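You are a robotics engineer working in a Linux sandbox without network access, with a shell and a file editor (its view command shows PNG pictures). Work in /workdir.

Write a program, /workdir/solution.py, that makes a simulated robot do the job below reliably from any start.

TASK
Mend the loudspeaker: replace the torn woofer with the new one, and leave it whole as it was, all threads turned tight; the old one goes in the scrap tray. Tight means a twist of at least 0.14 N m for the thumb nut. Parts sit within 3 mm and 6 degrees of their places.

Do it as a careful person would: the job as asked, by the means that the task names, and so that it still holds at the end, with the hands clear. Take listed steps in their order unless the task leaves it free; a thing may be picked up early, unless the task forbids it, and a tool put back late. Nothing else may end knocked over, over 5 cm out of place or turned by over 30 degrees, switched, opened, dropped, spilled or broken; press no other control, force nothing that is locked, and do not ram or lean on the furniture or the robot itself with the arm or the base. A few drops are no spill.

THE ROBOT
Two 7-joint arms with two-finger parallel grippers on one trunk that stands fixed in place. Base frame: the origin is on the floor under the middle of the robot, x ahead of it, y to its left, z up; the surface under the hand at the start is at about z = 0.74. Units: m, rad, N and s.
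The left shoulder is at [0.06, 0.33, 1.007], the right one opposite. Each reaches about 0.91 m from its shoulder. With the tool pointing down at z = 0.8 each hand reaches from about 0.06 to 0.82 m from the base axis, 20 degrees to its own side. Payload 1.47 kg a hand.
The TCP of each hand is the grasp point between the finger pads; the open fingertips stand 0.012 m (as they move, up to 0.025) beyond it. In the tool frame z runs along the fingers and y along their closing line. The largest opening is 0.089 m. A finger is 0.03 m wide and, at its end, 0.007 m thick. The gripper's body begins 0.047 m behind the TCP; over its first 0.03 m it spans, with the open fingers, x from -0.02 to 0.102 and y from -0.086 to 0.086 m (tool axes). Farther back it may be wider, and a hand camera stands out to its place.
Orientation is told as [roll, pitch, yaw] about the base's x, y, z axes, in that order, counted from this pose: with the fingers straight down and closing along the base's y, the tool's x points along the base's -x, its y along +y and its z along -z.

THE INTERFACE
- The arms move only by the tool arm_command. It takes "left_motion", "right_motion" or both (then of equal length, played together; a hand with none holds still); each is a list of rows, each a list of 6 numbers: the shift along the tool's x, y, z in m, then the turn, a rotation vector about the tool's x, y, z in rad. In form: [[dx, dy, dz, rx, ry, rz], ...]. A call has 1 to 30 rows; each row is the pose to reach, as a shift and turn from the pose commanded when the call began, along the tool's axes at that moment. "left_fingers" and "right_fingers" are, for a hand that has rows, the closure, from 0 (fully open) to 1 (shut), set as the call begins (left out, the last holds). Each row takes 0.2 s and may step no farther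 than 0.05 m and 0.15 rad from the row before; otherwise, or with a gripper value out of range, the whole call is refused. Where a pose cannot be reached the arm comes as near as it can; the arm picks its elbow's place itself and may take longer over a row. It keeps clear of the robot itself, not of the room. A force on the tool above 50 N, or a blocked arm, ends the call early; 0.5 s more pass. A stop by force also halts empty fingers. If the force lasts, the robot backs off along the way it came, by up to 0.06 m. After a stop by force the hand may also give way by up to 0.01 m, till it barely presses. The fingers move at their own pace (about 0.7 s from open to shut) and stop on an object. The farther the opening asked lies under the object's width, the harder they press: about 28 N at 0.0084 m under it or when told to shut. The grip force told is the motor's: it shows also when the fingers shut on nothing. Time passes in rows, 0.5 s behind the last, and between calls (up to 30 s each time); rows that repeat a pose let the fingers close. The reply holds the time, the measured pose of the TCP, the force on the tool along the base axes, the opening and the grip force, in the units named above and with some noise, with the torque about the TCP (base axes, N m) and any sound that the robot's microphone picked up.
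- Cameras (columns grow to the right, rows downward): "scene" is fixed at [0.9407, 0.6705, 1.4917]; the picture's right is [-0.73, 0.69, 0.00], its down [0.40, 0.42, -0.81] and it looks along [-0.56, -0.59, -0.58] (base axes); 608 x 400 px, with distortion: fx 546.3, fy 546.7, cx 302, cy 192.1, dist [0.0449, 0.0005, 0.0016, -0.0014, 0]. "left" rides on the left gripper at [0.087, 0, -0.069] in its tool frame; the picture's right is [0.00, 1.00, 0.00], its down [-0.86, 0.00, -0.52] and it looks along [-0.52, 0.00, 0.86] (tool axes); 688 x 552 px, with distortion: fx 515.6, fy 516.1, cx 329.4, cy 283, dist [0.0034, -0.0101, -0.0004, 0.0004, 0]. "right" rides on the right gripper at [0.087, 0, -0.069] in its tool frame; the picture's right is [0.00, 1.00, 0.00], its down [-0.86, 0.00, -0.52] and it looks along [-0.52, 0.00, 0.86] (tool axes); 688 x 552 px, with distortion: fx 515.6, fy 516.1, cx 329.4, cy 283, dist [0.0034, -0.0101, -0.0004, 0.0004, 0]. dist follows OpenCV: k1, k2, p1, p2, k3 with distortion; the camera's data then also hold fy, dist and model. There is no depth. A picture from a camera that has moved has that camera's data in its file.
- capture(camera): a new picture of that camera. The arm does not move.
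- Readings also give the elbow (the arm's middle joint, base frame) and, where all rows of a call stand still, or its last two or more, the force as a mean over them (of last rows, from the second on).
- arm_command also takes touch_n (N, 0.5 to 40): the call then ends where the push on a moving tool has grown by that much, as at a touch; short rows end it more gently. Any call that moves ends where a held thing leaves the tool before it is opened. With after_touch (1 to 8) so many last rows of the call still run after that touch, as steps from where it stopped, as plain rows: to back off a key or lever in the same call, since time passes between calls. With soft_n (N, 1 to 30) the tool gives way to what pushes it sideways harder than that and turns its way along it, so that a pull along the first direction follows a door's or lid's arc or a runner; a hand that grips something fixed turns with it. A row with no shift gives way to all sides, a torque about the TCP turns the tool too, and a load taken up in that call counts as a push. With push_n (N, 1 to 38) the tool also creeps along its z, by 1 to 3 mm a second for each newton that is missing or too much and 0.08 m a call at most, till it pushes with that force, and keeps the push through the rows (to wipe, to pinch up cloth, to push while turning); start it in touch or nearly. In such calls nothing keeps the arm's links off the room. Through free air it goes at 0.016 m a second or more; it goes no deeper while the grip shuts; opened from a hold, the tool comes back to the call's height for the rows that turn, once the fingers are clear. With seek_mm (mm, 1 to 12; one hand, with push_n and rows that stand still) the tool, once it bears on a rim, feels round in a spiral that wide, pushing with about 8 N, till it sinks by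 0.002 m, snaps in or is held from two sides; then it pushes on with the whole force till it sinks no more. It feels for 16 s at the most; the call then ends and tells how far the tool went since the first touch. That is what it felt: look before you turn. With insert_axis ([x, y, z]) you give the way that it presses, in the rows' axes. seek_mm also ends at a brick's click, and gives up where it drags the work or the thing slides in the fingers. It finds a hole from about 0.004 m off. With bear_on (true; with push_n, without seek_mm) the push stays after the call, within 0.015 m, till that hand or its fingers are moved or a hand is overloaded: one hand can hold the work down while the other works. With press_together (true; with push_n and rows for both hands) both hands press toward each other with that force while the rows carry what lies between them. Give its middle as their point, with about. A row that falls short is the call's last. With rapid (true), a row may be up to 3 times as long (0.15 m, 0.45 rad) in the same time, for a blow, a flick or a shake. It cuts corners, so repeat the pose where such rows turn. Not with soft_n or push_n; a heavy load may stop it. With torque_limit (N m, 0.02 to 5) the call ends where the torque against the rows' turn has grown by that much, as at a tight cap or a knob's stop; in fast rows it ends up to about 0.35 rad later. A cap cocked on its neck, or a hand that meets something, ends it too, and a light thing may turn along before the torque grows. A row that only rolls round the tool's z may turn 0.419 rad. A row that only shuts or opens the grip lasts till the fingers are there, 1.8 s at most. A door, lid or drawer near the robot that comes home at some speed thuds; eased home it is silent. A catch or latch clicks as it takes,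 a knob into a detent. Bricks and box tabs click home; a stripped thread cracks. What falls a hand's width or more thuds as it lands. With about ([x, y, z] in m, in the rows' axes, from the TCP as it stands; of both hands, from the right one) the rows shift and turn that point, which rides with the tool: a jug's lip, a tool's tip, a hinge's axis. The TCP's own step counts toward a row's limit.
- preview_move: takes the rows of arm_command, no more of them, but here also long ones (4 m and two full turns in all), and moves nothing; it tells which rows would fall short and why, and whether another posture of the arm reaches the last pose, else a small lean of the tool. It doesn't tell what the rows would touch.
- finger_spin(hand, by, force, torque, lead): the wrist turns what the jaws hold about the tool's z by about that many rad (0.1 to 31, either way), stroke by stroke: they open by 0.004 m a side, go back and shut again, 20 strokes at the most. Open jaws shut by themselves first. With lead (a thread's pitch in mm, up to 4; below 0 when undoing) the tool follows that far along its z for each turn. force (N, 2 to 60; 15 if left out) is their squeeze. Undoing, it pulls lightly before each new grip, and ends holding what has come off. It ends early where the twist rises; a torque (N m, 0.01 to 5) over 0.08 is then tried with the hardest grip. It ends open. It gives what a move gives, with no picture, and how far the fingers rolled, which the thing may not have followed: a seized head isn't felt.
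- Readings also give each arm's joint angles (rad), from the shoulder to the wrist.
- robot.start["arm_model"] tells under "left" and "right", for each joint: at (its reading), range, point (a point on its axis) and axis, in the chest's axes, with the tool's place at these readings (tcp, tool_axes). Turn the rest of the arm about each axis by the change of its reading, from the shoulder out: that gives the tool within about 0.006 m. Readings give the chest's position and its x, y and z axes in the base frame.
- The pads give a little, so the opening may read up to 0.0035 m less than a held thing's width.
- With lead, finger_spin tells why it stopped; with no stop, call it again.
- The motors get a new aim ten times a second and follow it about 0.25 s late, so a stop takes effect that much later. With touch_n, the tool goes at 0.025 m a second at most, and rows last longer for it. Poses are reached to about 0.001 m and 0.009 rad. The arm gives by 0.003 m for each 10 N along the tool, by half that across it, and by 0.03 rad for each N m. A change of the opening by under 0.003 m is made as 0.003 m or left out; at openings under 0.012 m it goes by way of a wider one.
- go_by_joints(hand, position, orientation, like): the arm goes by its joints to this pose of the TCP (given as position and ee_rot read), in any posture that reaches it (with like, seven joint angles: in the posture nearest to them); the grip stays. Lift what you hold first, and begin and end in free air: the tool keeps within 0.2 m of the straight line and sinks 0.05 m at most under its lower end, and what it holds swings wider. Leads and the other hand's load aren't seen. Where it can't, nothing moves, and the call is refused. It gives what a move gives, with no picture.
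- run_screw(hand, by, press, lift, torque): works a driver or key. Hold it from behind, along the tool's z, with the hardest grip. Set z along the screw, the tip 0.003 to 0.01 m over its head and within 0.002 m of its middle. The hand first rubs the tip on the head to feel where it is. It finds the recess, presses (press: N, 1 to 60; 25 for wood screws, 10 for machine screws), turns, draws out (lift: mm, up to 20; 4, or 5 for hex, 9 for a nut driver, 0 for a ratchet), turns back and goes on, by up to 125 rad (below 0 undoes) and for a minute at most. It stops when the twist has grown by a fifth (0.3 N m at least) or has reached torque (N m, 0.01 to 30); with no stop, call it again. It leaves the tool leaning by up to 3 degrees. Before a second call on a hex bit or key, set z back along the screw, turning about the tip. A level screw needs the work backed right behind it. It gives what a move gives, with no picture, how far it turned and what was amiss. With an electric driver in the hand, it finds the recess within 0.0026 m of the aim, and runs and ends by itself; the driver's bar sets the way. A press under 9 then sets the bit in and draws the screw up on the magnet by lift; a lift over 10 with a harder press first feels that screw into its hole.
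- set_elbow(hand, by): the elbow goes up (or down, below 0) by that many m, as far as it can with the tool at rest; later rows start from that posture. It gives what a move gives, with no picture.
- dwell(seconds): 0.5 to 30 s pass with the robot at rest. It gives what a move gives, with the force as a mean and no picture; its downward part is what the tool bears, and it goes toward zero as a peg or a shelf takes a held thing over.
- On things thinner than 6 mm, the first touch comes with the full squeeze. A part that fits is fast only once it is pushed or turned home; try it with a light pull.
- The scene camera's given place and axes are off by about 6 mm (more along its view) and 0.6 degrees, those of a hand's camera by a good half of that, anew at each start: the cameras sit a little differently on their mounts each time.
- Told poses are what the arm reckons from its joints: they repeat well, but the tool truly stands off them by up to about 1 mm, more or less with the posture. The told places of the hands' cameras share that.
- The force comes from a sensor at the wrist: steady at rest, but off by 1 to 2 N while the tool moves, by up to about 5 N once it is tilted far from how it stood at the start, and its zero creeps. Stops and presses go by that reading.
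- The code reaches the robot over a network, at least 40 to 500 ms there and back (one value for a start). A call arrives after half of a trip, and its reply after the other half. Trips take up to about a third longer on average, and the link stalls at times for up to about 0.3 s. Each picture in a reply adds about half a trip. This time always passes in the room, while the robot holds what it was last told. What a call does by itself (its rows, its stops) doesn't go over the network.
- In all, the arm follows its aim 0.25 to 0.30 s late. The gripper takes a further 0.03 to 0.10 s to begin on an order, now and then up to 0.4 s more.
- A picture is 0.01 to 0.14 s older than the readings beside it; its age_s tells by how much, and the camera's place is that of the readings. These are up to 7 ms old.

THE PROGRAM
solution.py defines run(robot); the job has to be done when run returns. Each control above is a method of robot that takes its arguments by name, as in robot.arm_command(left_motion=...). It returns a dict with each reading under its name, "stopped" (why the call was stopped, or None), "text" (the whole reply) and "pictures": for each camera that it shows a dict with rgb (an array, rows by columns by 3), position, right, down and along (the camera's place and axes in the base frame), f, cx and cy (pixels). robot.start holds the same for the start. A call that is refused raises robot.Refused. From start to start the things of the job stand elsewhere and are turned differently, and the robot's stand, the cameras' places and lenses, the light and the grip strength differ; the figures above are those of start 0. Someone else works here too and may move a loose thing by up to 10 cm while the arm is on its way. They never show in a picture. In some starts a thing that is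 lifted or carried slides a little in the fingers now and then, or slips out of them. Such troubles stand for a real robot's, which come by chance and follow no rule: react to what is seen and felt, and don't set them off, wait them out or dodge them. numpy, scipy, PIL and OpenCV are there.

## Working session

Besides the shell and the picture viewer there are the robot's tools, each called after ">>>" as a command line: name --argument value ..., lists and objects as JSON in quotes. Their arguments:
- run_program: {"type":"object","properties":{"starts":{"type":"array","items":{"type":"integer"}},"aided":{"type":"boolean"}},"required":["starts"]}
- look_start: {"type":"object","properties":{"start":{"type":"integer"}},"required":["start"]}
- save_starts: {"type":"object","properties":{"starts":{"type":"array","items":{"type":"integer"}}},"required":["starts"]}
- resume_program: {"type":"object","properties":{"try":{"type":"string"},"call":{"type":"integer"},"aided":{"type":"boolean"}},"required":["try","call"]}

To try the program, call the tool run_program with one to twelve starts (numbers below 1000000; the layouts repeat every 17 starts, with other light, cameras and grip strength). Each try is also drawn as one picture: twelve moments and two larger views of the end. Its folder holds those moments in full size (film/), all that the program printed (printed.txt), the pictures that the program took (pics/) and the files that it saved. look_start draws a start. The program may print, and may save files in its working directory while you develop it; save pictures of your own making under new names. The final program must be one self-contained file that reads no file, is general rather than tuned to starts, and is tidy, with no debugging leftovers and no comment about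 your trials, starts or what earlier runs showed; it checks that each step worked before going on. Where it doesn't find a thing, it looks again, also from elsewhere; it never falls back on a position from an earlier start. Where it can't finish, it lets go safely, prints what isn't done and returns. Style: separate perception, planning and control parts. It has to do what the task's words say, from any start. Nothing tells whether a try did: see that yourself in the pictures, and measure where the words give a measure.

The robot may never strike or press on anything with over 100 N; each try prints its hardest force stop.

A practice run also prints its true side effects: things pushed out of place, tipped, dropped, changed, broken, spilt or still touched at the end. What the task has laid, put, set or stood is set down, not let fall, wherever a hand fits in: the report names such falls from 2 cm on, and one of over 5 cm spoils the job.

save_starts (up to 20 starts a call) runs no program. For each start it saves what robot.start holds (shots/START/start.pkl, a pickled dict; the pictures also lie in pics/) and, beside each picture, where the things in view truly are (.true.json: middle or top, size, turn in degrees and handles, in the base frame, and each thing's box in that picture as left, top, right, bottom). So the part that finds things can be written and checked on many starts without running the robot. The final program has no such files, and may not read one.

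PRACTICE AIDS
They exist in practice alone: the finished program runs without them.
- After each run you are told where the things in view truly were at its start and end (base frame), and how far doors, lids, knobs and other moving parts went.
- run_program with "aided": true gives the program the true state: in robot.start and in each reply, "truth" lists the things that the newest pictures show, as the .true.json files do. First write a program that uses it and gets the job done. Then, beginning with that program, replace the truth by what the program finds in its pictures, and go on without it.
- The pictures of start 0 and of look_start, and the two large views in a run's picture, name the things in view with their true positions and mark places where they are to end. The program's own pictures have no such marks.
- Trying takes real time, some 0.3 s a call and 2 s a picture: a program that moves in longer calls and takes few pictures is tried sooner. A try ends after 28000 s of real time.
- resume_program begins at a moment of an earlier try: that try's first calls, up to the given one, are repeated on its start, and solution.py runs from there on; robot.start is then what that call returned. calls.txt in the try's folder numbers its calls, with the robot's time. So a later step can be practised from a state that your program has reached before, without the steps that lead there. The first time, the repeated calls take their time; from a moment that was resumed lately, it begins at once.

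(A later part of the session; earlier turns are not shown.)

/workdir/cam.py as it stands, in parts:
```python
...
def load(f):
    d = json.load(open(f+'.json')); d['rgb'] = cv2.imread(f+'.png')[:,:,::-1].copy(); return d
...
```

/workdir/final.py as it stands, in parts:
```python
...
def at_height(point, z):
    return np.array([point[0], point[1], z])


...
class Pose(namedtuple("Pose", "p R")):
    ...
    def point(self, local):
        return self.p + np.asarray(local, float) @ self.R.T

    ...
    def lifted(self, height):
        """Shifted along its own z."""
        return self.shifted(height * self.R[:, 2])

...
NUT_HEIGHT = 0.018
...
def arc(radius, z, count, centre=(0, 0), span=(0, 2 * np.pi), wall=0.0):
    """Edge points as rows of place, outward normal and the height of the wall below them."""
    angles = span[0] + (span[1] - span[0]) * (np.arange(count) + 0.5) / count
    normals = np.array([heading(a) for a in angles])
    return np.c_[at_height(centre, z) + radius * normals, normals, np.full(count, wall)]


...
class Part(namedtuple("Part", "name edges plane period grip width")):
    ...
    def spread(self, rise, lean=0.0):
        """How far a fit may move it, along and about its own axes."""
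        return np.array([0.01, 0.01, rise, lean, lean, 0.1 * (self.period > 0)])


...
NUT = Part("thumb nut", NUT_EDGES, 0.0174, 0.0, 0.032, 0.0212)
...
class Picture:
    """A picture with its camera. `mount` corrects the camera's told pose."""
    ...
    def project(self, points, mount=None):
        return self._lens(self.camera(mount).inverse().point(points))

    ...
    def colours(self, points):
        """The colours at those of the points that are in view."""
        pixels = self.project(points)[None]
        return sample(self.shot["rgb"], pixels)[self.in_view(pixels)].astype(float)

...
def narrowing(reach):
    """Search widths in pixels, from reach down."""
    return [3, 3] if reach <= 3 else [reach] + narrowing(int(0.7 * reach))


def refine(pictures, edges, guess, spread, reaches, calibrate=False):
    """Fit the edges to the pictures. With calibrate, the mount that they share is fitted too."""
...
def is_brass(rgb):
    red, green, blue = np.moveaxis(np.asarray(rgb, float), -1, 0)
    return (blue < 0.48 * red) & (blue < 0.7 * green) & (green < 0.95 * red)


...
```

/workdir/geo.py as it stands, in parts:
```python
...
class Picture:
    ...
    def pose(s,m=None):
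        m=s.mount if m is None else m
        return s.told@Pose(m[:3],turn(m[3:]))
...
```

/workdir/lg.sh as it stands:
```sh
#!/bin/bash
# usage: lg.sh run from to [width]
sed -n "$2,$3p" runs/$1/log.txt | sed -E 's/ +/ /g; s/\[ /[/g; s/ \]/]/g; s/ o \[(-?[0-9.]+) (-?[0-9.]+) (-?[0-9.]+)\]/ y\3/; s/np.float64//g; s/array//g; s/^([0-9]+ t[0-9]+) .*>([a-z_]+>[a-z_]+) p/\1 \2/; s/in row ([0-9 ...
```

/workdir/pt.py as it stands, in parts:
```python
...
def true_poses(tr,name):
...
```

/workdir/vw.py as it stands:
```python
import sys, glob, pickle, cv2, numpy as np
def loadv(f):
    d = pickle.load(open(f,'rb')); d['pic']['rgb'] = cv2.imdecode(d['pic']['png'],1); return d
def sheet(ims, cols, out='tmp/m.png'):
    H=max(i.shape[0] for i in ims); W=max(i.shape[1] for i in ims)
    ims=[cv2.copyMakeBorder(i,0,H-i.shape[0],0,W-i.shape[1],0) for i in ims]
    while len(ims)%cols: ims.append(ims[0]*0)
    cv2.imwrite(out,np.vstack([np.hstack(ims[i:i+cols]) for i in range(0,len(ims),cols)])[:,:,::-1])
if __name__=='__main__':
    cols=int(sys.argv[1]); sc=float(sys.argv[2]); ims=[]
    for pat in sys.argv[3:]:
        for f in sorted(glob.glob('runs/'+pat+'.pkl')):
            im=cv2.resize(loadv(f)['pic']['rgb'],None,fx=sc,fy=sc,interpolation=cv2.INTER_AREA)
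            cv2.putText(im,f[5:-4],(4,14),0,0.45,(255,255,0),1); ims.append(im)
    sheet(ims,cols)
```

```bash
cd /workdir && cat runs/008_start0/pics/032_left.json; ls runs/008_start0/pics | head -20; cat > rp.py <<'E'
exec(open('pt.py').read())
from PIL import Image
def metas(run): return {m['n']:m for m in pickle.load(open(f'runs/{run}/meta.pkl','rb'))}
def rpic(run,n,M=None):
    m=(M or metas(run))[n]
    cam=m['cam']
    d=json.load(open(f'runs/{run}/pics/{n:03d}_{cam}.json'))
    d['rgb']=np.array(Image.open(f'runs/{run}/pics/{n:03d}_{cam}.png').convert('RGB'))
    return Picture(d,m['mount'] if cam=='left' else None,m['opening'] if cam=='left' else None)
E
cat > t13.py <<'E'
exec(open('rp.py').read())
ims=[]
for run in ('008_start0','008_start10','008_start13','008_start15'):
    M=metas(run); ns=[n for n in M if 'draw_near' in M[n]['where']][-2:]
    pics=[rpic(run,n,M) for n in ns]
    for p,_ in true_poses(M[ns[0]]['truth'],'thumb nut'):
        stud=at_height(p.p,0.862)
        f=refine(pics,NUT.edges,p,NUT.spread(0.003),narrowing(8))
        out=[]
        for pic in pics:
            top=pic.colours(f.pose.point(arc(0.007,NUT_HEIGHT,24)[:,:3]))
            out.append((len(top),int(is_brass(top).sum()),top.mean(0).round() if len(top) else None))
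            c=pic.project(f.pose.lifted(0.012).p).round().astype(int); im=np.pad(pic.shot['rgb'],((60,60),(60,60),(0,0)))
            c=np.clip(c,0,[687,551])
            ims.append(cv2.resize(im[c[1]:c[1]+120,c[0]:c[0]+120],None,fx=1.5,fy=1.5))
        print(run,ns,round(f.agreement,2),round(f.share,2),out)
sheet(ims,6)
E
python3 t13.py
```

```text
000_left.json
000_left.png
000_right.json
000_right.png
000_scene.json
000_scene.png
005_scene.json
005_scene.png
008_left.json
008_left.png
011_left.json
011_left.png
013_left.json
013_left.png
016_left.json
016_left.png
018_left.json
018_left.png
027_scene.json
027_scene.pngcat: runs/008_start0/pics/032_left.json: No such file or directory
Traceback (most recent call last):
  File "/workdir/t13.py", line 5, in <module>
    pics=[rpic(run,n,M) for n in ns]
          ~~~~^^^^^^^^^
  File "<string>", line 7, in rpic
FileNotFoundError: [Errno 2] No such file or directory: 'runs/008_start0/pics/032_left.json'
```

```bash
cd /workdir && ls runs/008_start0/pics | grep png | tr '\n' ' '; echo; grep " pic " runs/008_start0/log.txt | cut -d' ' -f1 | tr '\n' ' '; echo; head -40 runs/008_start0/calls.txt | cut -c1-150; cat runs/008_start0/pics/008_left.json; ls runs/008_start0
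```

```text
000_left.png 000_right.png 000_scene.png 005_scene.png 008_left.png 011_left.png 013_left.png 016_left.png 018_left.png 027_scene.png 030_left.png 033_left.png 035_scene.png 038_left.png 040_left.png 043_left.png 046_left.png 050_left.png 058_left.png 065_left.png 068_left.png 072_left.png 082_left.png 085_left.png 089_left.png 099_left.png 101_left.png 105_left.png 112_left.png 119_left.png 122_left.png 125_left.png 134_left.png 137_left.png 140_left.png 150_left.png 152_left.png 156_left.png 170_left.png 176_left.png 178_left.png 182_left.png 191_left.png 194_left.png 197_left.png 211_left.png 
4 6 8 10 12 14 20 22 24 26 28 30 32 34 37 44 50 52 55 64 66 69 78 80 83 90 96 98 101 109 111 114 123 125 128 141 147 149 152 161 163 166 179 
1 3.2 s arm_command
2 6.4 s go_by_joints
3 7.2 s arm_command
4 7.3 s capture
5 17.3 s arm_command
6 17.4 s capture
7 24.3 s arm_command
8 24.5 s capture
9 27.9 s arm_command
10 28.0 s capture
11 31.4 s arm_command
12 31.6 s capture
13 34.9 s arm_command
14 35.0 s capture
15 36.9 s arm_command
16 38.0 s arm_command
17 42.7 s arm_command
18 44.1 s arm_command
19 47.7 s arm_command
20 47.9 s capture
21 61.8 s arm_command
22 61.9 s capture
23 66.8 s arm_command
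24 66.9 s capture
25 71.8 s arm_command
26 72.0 s capture
27 77.7 s arm_command
28 77.8 s capture
29 82.5 s arm_command
30 82.6 s capture
31 88.0 s arm_command
32 88.1 s capture
33 93.5 s arm_command
34 93.6 s capture
35 106.2 s arm_command
36 107.3 s arm_command
37 107.4 s capture
38 108.5 s arm_command
39 109.3 s arm_command
40 111.4 s arm_command
{"position": [0.7309, 0.1385, 1.1199], "right": [-0.271, -0.9626, 0.0028], "down": [-0.8237, 0.2334, 0.5168], "along": [-0.4981, 0.1377, -0.8561], "f": 515.6, "cx": 329.4, "cy": 283.0, "fy": 516.1, "dist": [0.0034, -0.0101, -0.0004, 0.0004, 0], "model": "radial", "age_s": 0.039}calls.txt
film
film.png
log.txt
meta.pkl
pics
printed.txt
solution.py
```

```bash
cd /workdir && cat > rp.py <<'E'
exec(open('pt.py').read())
from PIL import Image
def metas(run):
    ms=pickle.load(open(f'runs/{run}/meta.pkl','rb'))
    fs=[f for f in sorted(glob.glob(f'runs/{run}/pics/*.png'),key=lambda f:int(f.split('/')[-1].split('_')[0])) if '/000_' not in f]
    if len(fs)!=len(ms): print('count differs',len(fs),len(ms))
    for m,f in zip(ms,fs): m['file']=f
    return {m['n']:m for m in ms}
def rpic(run,n,M=None):
    m=(M or metas(run))[n]
    cam=m['cam']
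    d=json.load(open(m['file'][:-3]+'json'))
    d['rgb']=np.array(Image.open(m['file']).convert('RGB'))
    return Picture(d,m['mount'] if cam=='left' else None,m['opening'] if cam=='left' else None)
E
python3 t13.py
```

```text
008_start0 [32, 34] 0.89 1.0 [(24, 6, array([255., 248., 181.])), (24, 24, array([133., 106.,  40.]))]
008_start0 [32, 34] 0.85 1.0 [(24, 24, array([86., 61., 18.])), (24, 6, array([255., 248., 176.]))]
008_start0 [32, 34] 0.82 1.0 [(24, 24, array([49., 29.,  6.])), (24, 22, array([173., 144.,  57.]))]
008_start10 [32, 34] 0.91 1.0 [(24, 7, array([255., 246., 179.])), (24, 24, array([103.,  74.,  22.]))]
008_start10 [32, 34] 0.88 1.0 [(24, 24, array([99., 66., 17.])), (24, 24, array([149., 108.,  31.]))]
008_start10 [32, 34] 0.84 1.0 [(24, 24, array([43., 25.,  3.])), (24, 23, array([183., 147.,  57.]))]
008_start13 [32, 34] 0.86 1.0 [(24, 8, array([255., 244., 174.])), (24, 24, array([126.,  99.,  35.]))]
008_start13 [32, 34] 0.86 1.0 [(24, 24, array([88., 63., 16.])), (24, 12, array([244., 222., 142.]))]
008_start13 [32, 34] 0.87 1.0 [(24, 24, array([62., 45., 11.])), (24, 24, array([178., 146.,  52.]))]
008_start15 [49, 51] 0.91 1.0 [(24, 24, array([86., 67., 23.])), (24, 24, array([121.,  93.,  28.]))]
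008_start15 [49, 51] 0.89 1.0 [(24, 24, array([138., 105.,  32.])), (24, 24, array([117.,  87.,  25.]))]
008_start15 [49, 51] 0.86 1.0 [(24, 24, array([146., 112.,  34.])), (24, 24, array([43., 26.,  4.]))]
```

View /workdir/tmp/m.png

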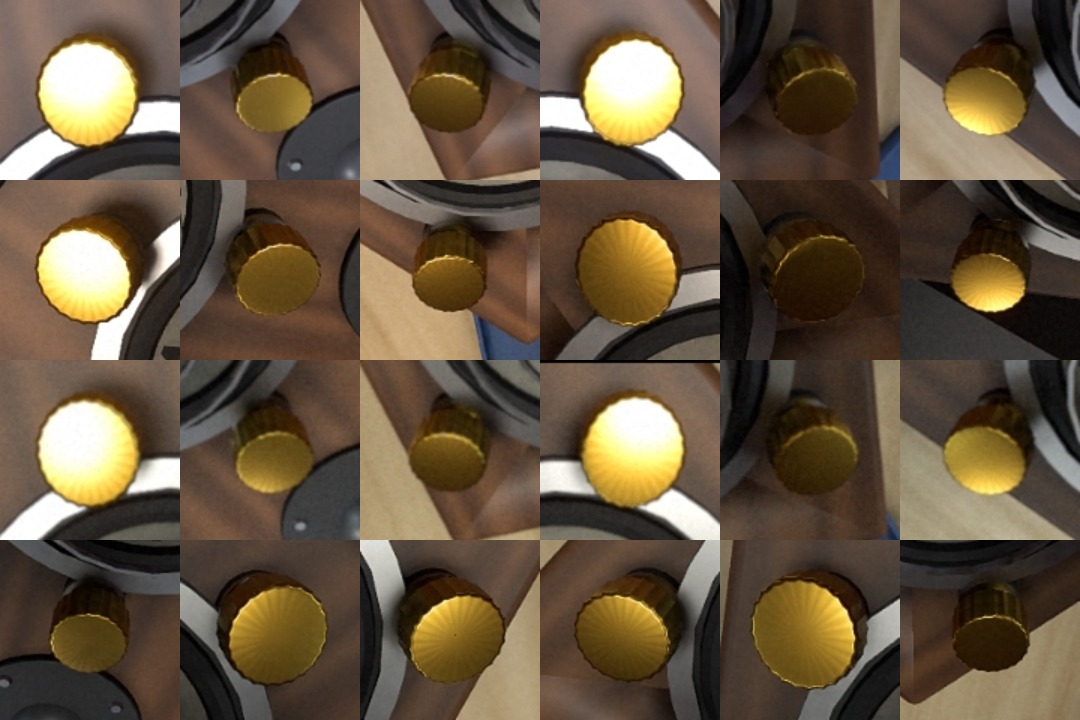

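```bash
cd /workdir && ./lg.sh 008_start15 417 558 165
```

```text
== STEP put_on_nut [0]
 # recognise ('cabinet', 'p [0.6857 0.2625 0.8623] y -129.9 tilt 0.0 | err mm [0.7 -0.6 0.3] true yaw -130.0 tilt 0', 0.96)
 # cabinet_exactly ('p [0.6863 0.2627 0.8622] y -130.1 tilt 0.0 | err mm [1.3 -0.4 0.2] true yaw -130.0 tilt 0', [0.91, 0.81, 0.69])
 # nut_on_stud ('[(([0.605, 0.229, 0.862]), -130.0, 0), (([0.667, 0.178, 0.862]), -82.0, 0), (([0.683, 0.345, 0.862]), 173.0, 0)]', None)
 # recognise ('first thumb nut', 'p [0.6064 0.2284 0.8621] y -58.8 tilt 0.4 | err mm [1.4 -0.6 0.1] true yaw -130.0 tilt 0', 0.89)
336 t780 pick>close_on [0.6064 0.2293 0.9808] y-1.028 F [0.6 0.4 0.4] Mz -0.01 w 0.0288 q7 2.21 
337 t782 pick>close_on [0.6065 0.2282 0.9346] y-1.028 F [-0.3 0.4 0.7] Mz -0.01 w 0.0288 q7 2.199 
338 pic put_on_nut>pick_nut>pick>close_on
339 t783 close_on>settle [0.6048 0.2296 0.9196] y-1.028 F [0.1 0.3 0.4] Mz -0.02 w 0.0288 q7 2.194 
340 t786 close_on>feel [0.6049 0.23 0.8941] y-1.028 F [0. 0.4 0.8] Mz -0.01 w 0.0288 q7 2.182 
341 t786 close_on>settle [0.605 0.23 0.8945] y-1.028 F [-0.1 0.47 0.7] Mz -0.01 w 0.0288 q7 2.182 
342 t788 close_on>settle [0.605 0.2288 0.8942] y-1.028 F [-0.3 0.5 0.7] Mz -0.01 w 0.0288 q7 2.183 
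343 t788 close_on>settle [0.6051 0.229 0.8941] y-1.028 F [0. 0.5 0.6] Mz -0.01 w 0.0288 q7 2.183 
344 t790 grip>fingers [0.6051 0.229 0.8941] y-1.028 F [-0.1 0.49 0.71] Mz -0.01 w 0.0208 q7 2.183 
 # close_on ('first thumb nut', 'moved', ([-1.5, 0.9, 0.]))
345 pic put_on_nut>pick_nut>pick
 # pose_in_hand ('first thumb nut', 'p [0.6049 0.2292 0.8623] y -58.8 tilt 1.0 | err mm [-0.1 0.2 0.3] true yaw -130.0 tilt 0', 'a 0.76', 'change', ([0.1, -0.1, -0.]
346 t793 pick>feel [0.6044 0.2298 0.9101] y-1.028 F [-0.3 0.3 0.2] Mz -0.02 w 0.0208 q7 2.19 
347 t794 start_nut>carry_nut [0.6043 0.2299 0.9121] y-1.028 F [-0.1 0.4 0.1] Mz -0.01 w 0.0208 q7 2.19 
348 t796 start_nut>carry_nut [0.6464 0.215 0.912] y-1.651 F [-0.2 0.2 0.2] Mz -0.01 w 0.0208 q7 1.578 
349 t796 start_nut>carry_nut [0.6465 0.2154 0.9108] y-1.658 F [-0.1 0.5 0.3] Mz -0.01 w 0.0208 q7 1.571 
350 pic put_on_nut>start_nut>check_hold
 # pose_in_hand ('first thumb nut', 'p [0.6466 0.2169 0.8797] y -94.9 tilt 1.3 | err mm [0.6 1.9 1.7] true yaw -166.0 tilt 0', 'a 0.85', 'change', ([-1.3, 0.2, 0.8])
 # check_hold False
351 t798 start_nut>settle [0.6466 0.2154 0.911] y-1.658 F [-0.2 0.4 0.3] Mz -0.01 w 0.0208 q7 1.571 
352 t799 start_nut>settle [0.6465 0.2154 0.9111] y-1.658 F [-0.2 0.5 0.5] Mz -0.01 w 0.0208 q7 1.571 
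353 t800 start_nut>settle [0.6453 0.2144 0.9109] y-1.658 F [0. 0.3 0.1] Mz -0.01 w 0.0208 q7 1.574 
354 t801 start_nut>settle [0.6464 0.2151 0.9113] y-1.649 F [-0.3 0.6 0.3] Mz -0.01 w 0.0208 q7 1.58 
355 t802 start_nut>zero_the_sensor [0.6463 0.215 0.9114] y-1.649 F [-0.09 0.44 0.2] Mz -0.01 w 0.0208 q7 1.58 
356 t804 lower_on>feel [0.6449 0.2147 0.9066] y-1.651 F [-3.1 0.8 1.4] Mz -0.03 w 0.0208 q7 1.58 STOP row 6 (left hand): the force on the tool changed by as much 
357 t805 start_nut>engage [0.645 0.2147 0.9066] y-1.651 F [-6.5 1.2 3.8] Mz -0.02 w 0.0208 q7 1.58 
358 t809 engage>stroke [0.6448 0.2143 0.9058] y0.127 F [-4.18 -0.02 0.34] Mz 0.0 w 0.0208 q7 -2.674 
359 t811 lift_off>feel [0.6448 0.2143 0.9058] y0.126 F [-4.6 0.7 0.2] Mz 0.01 w 0.0208 q7 -2.674 STOP row 2 (left hand): the force on the tool changed by as much 
TROUBLE 359 the first thumb nut is still caught on its stud
360 t812 free_hand>fingers p [0.6449 0.2143 0.906] y0.126 F [-0.35 0.48 0.31] Mz -0.01 w 0.0275 q7 -2.676 
361 t814 two_views>view [0.6456 0.2155 0.98] y0.127 F [0.1 0.5 0.3] Mz -0.01 w 0.0275 q7 -2.697 
362 t817 two_views>view [0.6869 0.2673 0.9802] y1.742 F [-0.3 0.6 0.7] Mz -0.01 w 0.0887 q7 -1.251 
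363 pic put_on_nut>look_at_stud>look_at_cabinet>find>two_views>view
364 t822 two_views>view [0.6859 0.26 0.9804] y-1.946 F [-0.3 0.7 0.5] Mz -0.01 w 0.0887 q7 1.239 
365 pic put_on_nut>look_at_stud>look_at_cabinet>find>two_views>view
 # recognise ('cabinet', 'p [0.6857 0.2624 0.8624] y -129.9 tilt 0.0 | err mm [0.7 -0.8 0.4] true yaw -130.0 tilt 0', 0.93)
 # cabinet_exactly ('p [0.6861 0.2628 0.8621] y -129.9 tilt 0.0 | err mm [1.1 -0.3 0.1] true yaw -130.0 tilt 0', [0.91, 0.76, 0.64])
 # nut_on_stud ('p [0.6455 0.2148 0.8735] y 0.0 tilt 0.0 | err mm [0.5 -0.2 0.5] true yaw -61.0 tilt 0', (([-0.8, -0.5, 11.2]), 0.9))
366 t829 do_up>take_hold [0.6465 0.2158 0.9806] y-1.634 F [0. -0.1 0.9] Mz -0.01 w 0.0275 q7 1.628 
367 t830 do_up>take_hold [0.6467 0.2151 0.9377] y-1.635 F [-0.3 0.2 0.9] Mz -0.02 w 0.0275 q7 1.621 
368 t831 take_hold>settle [0.6466 0.2158 0.9278] y-1.634 F [-0.3 0.2 1.] Mz -0.01 w 0.0275 q7 1.62 
369 t832 take_hold>settle [0.6465 0.2144 0.9272] y-1.643 F [0. 0.5 0.4] Mz -0.01 w 0.0275 q7 1.613 
370 t833 take_hold>settle [0.6451 0.2144 0.9274] y-1.643 F [0.1 0.6 0.6] Mz -0.02 w 0.0275 q7 1.613 
371 t834 take_hold>settle [0.6452 0.2144 0.9274] y-1.634 F [0. 0.7 0.7] Mz -0.01 w 0.0275 q7 1.621 
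372 t835 take_hold>settle [0.6455 0.2155 0.9285] y-1.642 F [0. 0.6 0.3] Mz -0.01 w 0.0275 q7 1.613 
373 t837 take_hold>zero_the_sensor [0.6455 0.2155 0.9282] y-1.642 F [-0.03 0.54 0.44] Mz -0.01 w 0.0275 q7 1.613 
374 t839 take_hold>feel [0.6458 0.2154 0.9078] y-1.642 F [-0.1 0.5 0.7] Mz -0.02 w 0.0275 q7 1.609 
375 t840 take_hold>settle [0.6458 0.2155 0.9081] y-1.642 F [-0.09 0.48 0.77] Mz -0.02 w 0.0275 q7 1.609 
376 t841 take_hold>settle [0.6457 0.2146 0.9069] y-1.642 F [-0.1 0.6 0.6] Mz -0.01 w 0.0275 q7 1.609 
377 t842 take_hold>settle [0.6459 0.2147 0.9084] y-1.634 F [-0.2 0.4 0.7] Mz -0.01 w 0.0275 q7 1.618 
378 t843 take_hold>settle [0.6457 0.2145 0.9069] y-1.642 F [0.1 0.5 0.8] Mz -0.02 w 0.0275 q7 1.609 
379 t844 take_hold>settle [0.6457 0.2145 0.907] y-1.642 F [-0.3 0.6 0.6] Mz -0.01 w 0.0275 q7 1.609 
380 t845 grip>fingers [0.6447 0.2147 0.9081] y-1.642 F [-1.87 0.72 1.12] Mz -0.01 w 0.0213 q7 1.609 
381 t846 do_up>engage [0.6447 0.2147 0.9081] y-1.642 F [-3.8 1. 2.5] Mz -0.01 w 0.0213 q7 1.609 
382 t850 engage>stroke [0.6448 0.2143 0.9074] y0.141 F [-2.37 -1.01 0.56] Mz 0.0 w 0.0213 q7 -2.644 
383 t852 lift_off>feel [0.6447 0.2143 0.9074] y0.143 F [-1.5 -0.3 0.6] Mz -0.03 w 0.0213 q7 -2.641 STOP row 3 (left hand): the force on the tool changed by as much 
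TROUBLE 383 the first thumb nut is still caught on its stud
384 t853 free_hand>fingers p [0.6459 0.2154 0.9074] y0.143 F [-0.43 0.3 0.29] Mz -0.02 w 0.028 q7 -2.642 
385 t855 two_views>view [0.6449 0.2148 0.9799] y0.143 F [0. 0.6 0.5] Mz -0.02 w 0.028 q7 -2.665 
386 t858 two_views>view [0.6855 0.2671 0.9806] y1.737 F [-0.1 0.6 0.5] Mz -0.02 w 0.0887 q7 -1.243 
387 pic put_on_nut>look_at_stud>look_at_cabinet>find>two_views>view
388 t863 two_views>view [0.6854 0.2607 0.9802] y-1.946 F [0.1 0.4 0.2] Mz 0.0 w 0.0887 q7 1.246 
389 pic put_on_nut>look_at_stud>look_at_cabinet>find>two_views>view
 # recognise ('cabinet', 'p [0.6858 0.2624 0.8623] y -129.9 tilt 0.0 | err mm [0.8 -0.8 0.3] true yaw -130.0 tilt 0', 0.93)
 # cabinet_exactly ('p [0.6863 0.2629 0.862] y -129.9 tilt 0.0 | err mm [1.3 -0.2 0.] true yaw -130.0 tilt 0', [0.9, 0.76, 0.63])
 # nut_on_stud ('p [0.6457 0.2148 0.8727] y 0.0 tilt 0.0 | err mm [0.7 -0.2 -0.3] true yaw 41.0 tilt 0', (([-0.8, -0.5, 10.4]), 0.89))
390 t869 do_up>take_hold [0.6467 0.2161 0.9802] y-1.648 F [0.1 0.4 0.8] Mz -0.01 w 0.0275 q7 1.621 
391 t870 do_up>take_hold [0.6464 0.2154 0.9372] y-1.648 F [-0.1 0.6 0.9] Mz -0.02 w 0.0275 q7 1.618 
392 t871 take_hold>settle [0.6463 0.2158 0.9271] y-1.648 F [-0.3 0.5 0.8] Mz -0.01 w 0.0275 q7 1.614 
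393 t872 take_hold>settle [0.646 0.2149 0.9269] y-1.648 F [-0.2 0.3 0.6] Mz -0.01 w 0.0275 q7 1.616 
394 t874 take_hold>zero_the_sensor [0.646 0.2151 0.9268] y-1.648 F [-0.18 0.43 0.56] Mz -0.01 w 0.0275 q7 1.616 
395 t876 take_hold>feel [0.6458 0.215 0.9065] y-1.648 F [0. 0.6 0.6] Mz -0.01 w 0.0275 q7 1.613 
396 t877 take_hold>settle [0.6458 0.2151 0.9069] y-1.648 F [-0.18 0.56 0.63] Mz -0.01 w 0.0275 q7 1.613 
397 t878 grip>fingers [0.6449 0.215 0.9066] y-1.648 F [-2.32 0.86 1.33] Mz -0.01 w 0.0215 q7 1.613 
398 t879 do_up>engage [0.6449 0.215 0.9066] y-1.648 F [-3.6 1.1 3.] Mz -0.01 w 0.0215 q7 1.613 
399 t884 engage>stroke [0.6447 0.2141 0.9061] y0.14 F [-2.28 -1.13 0.58] Mz 0.01 w 0.0215 q7 -2.63 
400 t885 lift_off>feel [0.6446 0.2141 0.9061] y0.141 F [-1. -0.5 0.6] Mz -0.03 w 0.0215 q7 -2.63 STOP row 3 (left hand): the force on the tool changed by as much 
TROUBLE 400 the first thumb nut is still caught on its stud
401 t886 free_hand>fingers p [0.6456 0.2152 0.906] y0.142 F [-0.18 0.21 0.45] Mz -0.01 w 0.0275 q7 -2.632 
402 t888 two_views>view [0.6454 0.2151 0.9806] y0.139 F [-0.1 0.4 0.5] Mz -0.02 w 0.0275 q7 -2.658 
403 t891 two_views>view [0.6869 0.2678 0.9809] y1.736 F [-0.3 0.6 0.5] Mz -0.01 w 0.0887 q7 -1.237 
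404 pic put_on_nut>look_at_stud>look_at_cabinet>find>two_views>view
405 t896 two_views>view [0.6861 0.2605 0.9803] y-1.951 F [-0.1 0.7 0.6] Mz -0.01 w 0.0887 q7 1.253 
406 pic put_on_nut>look_at_stud>look_at_cabinet>find>two_views>view
 # recognise ('cabinet', 'p [0.6858 0.2622 0.8623] y -129.9 tilt 0.0 | err mm [0.8 -1. 0.3] true yaw -130.0 tilt 0', 0.93)
 # cabinet_exactly ('p [0.6862 0.2627 0.862] y -129.9 tilt 0.0 | err mm [1.2 -0.5 -0.] true yaw -130.0 tilt 0', [0.9, 0.76, 0.63])
 # nut_on_stud ('p [0.6456 0.2146 0.872] y 0.0 tilt 0.0 | err mm [0.6 -0.4 -0.] true yaw 144.0 tilt 0', (([-0.8, -0.5, 9.7]), 0.87))
407 t903 do_up>take_hold [0.6461 0.2163 0.9805] y-1.658 F [-0.3 0.6 0.4] Mz -0.01 w 0.0275 q7 1.623 
408 t904 do_up>take_hold [0.6467 0.2148 0.9359] y-1.66 F [-0.4 0.4 0.5] Mz -0.01 w 0.0275 q7 1.616 
409 t905 take_hold>settle [0.6467 0.2157 0.9267] y-1.66 F [-0.2 0.2 0.6] Mz -0.01 w 0.0275 q7 1.613 
410 t906 take_hold>settle [0.6456 0.2148 0.9256] y-1.651 F [-0.2 0.5 0.7] Mz -0.01 w 0.0275 q7 1.623 
411 t908 take_hold>zero_the_sensor [0.6456 0.2149 0.9254] y-1.651 F [-0.16 0.43 0.69] Mz -0.01 w 0.0275 q7 1.623 
412 t910 take_hold>feel [0.6456 0.215 0.9057] y-1.651 F [-0.4 0.6 0.4] Mz -0.01 w 0.0275 q7 1.621 
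413 t910 take_hold>settle [0.6455 0.215 0.9054] y-1.651 F [-0.32 0.41 0.53] Mz -0.01 w 0.0275 q7 1.621 
414 t912 take_hold>settle [0.6456 0.2151 0.9053] y-1.651 F [-0.2 0.4 0.4] Mz -0.01 w 0.0275 q7 1.62 
415 t912 take_hold>settle [0.6459 0.2137 0.9067] y-1.66 F [0. 0.5 0.6] Mz -0.01 w 0.0275 q7 1.613 
416 t914 take_hold>settle [0.6457 0.2147 0.9057] y-1.651 F [-0.3 0.4 0.5] Mz -0.01 w 0.0275 q7 1.62 
417 t915 grip>fingers [0.6446 0.2149 0.9054] y-1.653 F [-2.22 0.67 1.21] Mz -0.02 w 0.0208 q7 1.62 
418 t919 do_up>stroke [0.6446 0.2142 0.9051] y0.119 F [-2.6 -0.8 1.3] Mz 0.01 w 0.0208 q7 -2.644 
419 t920 regrip>fingers [0.6458 0.2145 0.9049] y0.119 F [-0.88 0.09 0.63] Mz -0.01 w 0.028 q7 -2.644 
420 t924 do_up>regrip [0.6451 0.2151 0.9054] y-1.655 F [-0.3 0.4 0.4] Mz -0.01 w 0.028 q7 1.625 
421 t926 grip>fingers [0.6448 0.2152 0.9056] y-1.655 F [-1.2 0.51 0.87] Mz -0.01 w 0.0208 q7 1.625 
422 t930 do_up>stroke [0.6441 0.2141 0.9048] y0.113 F [-5.2 0.4 2.3] Mz 0.0 w 0.0208 q7 -2.641 
423 t931 regrip>fingers [0.6441 0.2141 0.9049] y0.11 F [-0.29 0.33 0.55] Mz -0.01 w 0.0275 q7 -2.646 
424 t935 do_up>regrip [0.6453 0.2147 0.9047] y-1.657 F [-0.6 -0.1 0.6] Mz -0.01 w 0.0275 q7 1.627 
425 t936 grip>fingers [0.6449 0.2148 0.9049] y-1.657 F [-2.25 0.5 1.02] Mz 0.0 w 0.0213 q7 1.627 
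426 t939 do_up>stroke [0.6446 0.2144 0.9043] y0.12 F [-2.8 -1. 0.8] Mz 0.01 w 0.0213 q7 -2.63 
427 t940 regrip>fingers [0.6459 0.2148 0.9042] y0.12 F [-0.87 -0.05 0.53] Mz -0.01 w 0.0285 q7 -2.632 
428 t945 do_up>regrip [0.6454 0.2149 0.9048] y-1.654 F [-0.3 0.2 0.7] Mz -0.01 w 0.0285 q7 1.635 
429 t946 grip>fingers [0.6447 0.215 0.905] y-1.654 F [-2.13 0.6 1.2] Mz -0.02 w 0.0213 q7 1.634 
430 t949 do_up>stroke [0.6442 0.214 0.9048] y0.119 F [-4.1 -0.2 2.6] Mz -0.02 w 0.0208 q7 -2.611 
431 t950 regrip>fingers [0.6441 0.214 0.9047] y0.12 F [-0.44 0.35 0.54] Mz -0.01 w 0.0275 q7 -2.611 
432 t954 do_up>regrip [0.6452 0.2143 0.9046] y-1.658 F [-0.5 0.2 0.5] Mz -0.01 w 0.0275 q7 1.642 
433 t956 grip>fingers [0.6446 0.2148 0.9049] y-1.658 F [-2.16 0.61 0.92] Mz -0.02 w 0.0208 q7 1.641 
434 t959 do_up>stroke [0.6447 0.2143 0.9044] y0.117 F [-3.9 0.1 1.2] Mz 0.01 w 0.0208 q7 -2.604 
435 t960 regrip>fingers [0.6459 0.2143 0.9043] y0.117 F [-1.04 0.2 0.71] Mz -0.01 w 0.0275 q7 -2.604 
436 t964 do_up>regrip [0.646 0.215 0.9049] y-1.658 F [-0.3 0.4 0.7] Mz -0.01 w 0.0275 q7 1.644 
437 t966 grip>fingers [0.6449 0.2152 0.9047] y-1.658 F [-2.22 0.64 1.17] Mz -0.01 w 0.0208 q7 1.644 
438 t968 do_up>stroke [0.6455 0.214 0.9047] y2.804 F [0. 0.2 0.5] Mz -0.03 w 0.0208 q7 -0.077 STOP row 6 (left hand): the torque grew by the amount asked 
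439 t969 regrip>fingers [0.6454 0.214 0.9049] y2.806 F [-0.37 0.08 0.73] Mz -0.01 w 0.0275 q7 -0.077 
440 t972 do_up>regrip [0.6455 0.2143 0.9044] y-1.656 F [-0.2 0. 0.7] Mz -0.01 w 0.0275 q7 1.653 
441 t973 grip>fingers [0.6448 0.2145 0.9046] y-1.658 F [-1.76 0.39 0.9] Mz -0.04 w 0.0208 q7 1.651 
442 t974 tighten>stroke [0.6448 0.2145 0.9046] y-1.709 F [-0.7 0.2 0.5] Mz 0.08 w 0.0208 q7 1.602 
443 t975 tighten>stroke [0.6448 0.2145 0.9046] y-1.768 F [-0.8 -0.1 0.4] Mz 0.14 w 0.0208 q7 1.546 
444 t976 tighten>stroke [0.6448 0.2144 0.9046] y-1.831 F [-0.8 0. 0.3] Mz 0.14 w 0.0208 q7 1.487 
445 t977 tighten>stroke [0.6447 0.2144 0.9046] y-1.885 F [0. 0.2 0.5] Mz 0.18 w 0.0208 q7 1.436 
446 t978 tighten>stroke [0.6447 0.2144 0.9046] y-1.943 F [-0.1 0.1 0.3] Mz 0.22 w 0.0208 q7 1.381 
447 t979 do_up>fingers [0.6457 0.2144 0.9046] y-1.955 F [-0.29 0.29 0.44] Mz -0.01 w 0.0275 q7 1.37 
448 t980 put_on_nut>do_up p [0.645 0.2144 0.9344] y-1.955 F [-0.5 0.2 0.2] Mz -0.01 w 0.0275 q7 1.372 
449 t982 two_views>view [0.6453 0.2147 0.9795] y-1.955 F [-0.3 0.4 0.] Mz -0.01 w 0.0275 q7 1.372 
450 t983 two_views>view [0.6841 0.2584 0.9797] y-1.948 F [-0.3 -0.4 0.9] Mz -0.01 w 0.0887 q7 1.285 
451 pic put_on_nut>look_at_stud>look_at_cabinet>find>two_views>view
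452 t988 two_views>view [0.6851 0.2663 0.9797] y1.731 F [-0.3 0.1 0.5] Mz -0.02 w 0.0887 q7 -1.213 
453 pic put_on_nut>look_at_stud>look_at_cabinet>find>two_views>view
 # recognise ('cabinet', 'p [0.6857 0.2624 0.8623] y -129.9 tilt 0.0 | err mm [0.7 -0.8 0.3] true yaw -130.0 tilt 0', 0.95)
 # cabinet_exactly ('p [0.6862 0.2628 0.862] y -130.0 tilt 0.0 | err mm [1.2 -0.4 -0.] true yaw -130.0 tilt 0', [0.9, 0.76, 0.61])
 # nut_on_stud ('p [0.6455 0.2147 0.8679] y 0.0 tilt 0.0 | err mm [0.5 -0.3 -0.1] true yaw 175.0 tilt 0', (([-0.9, -0.6, 5.6]), 0.88))
```

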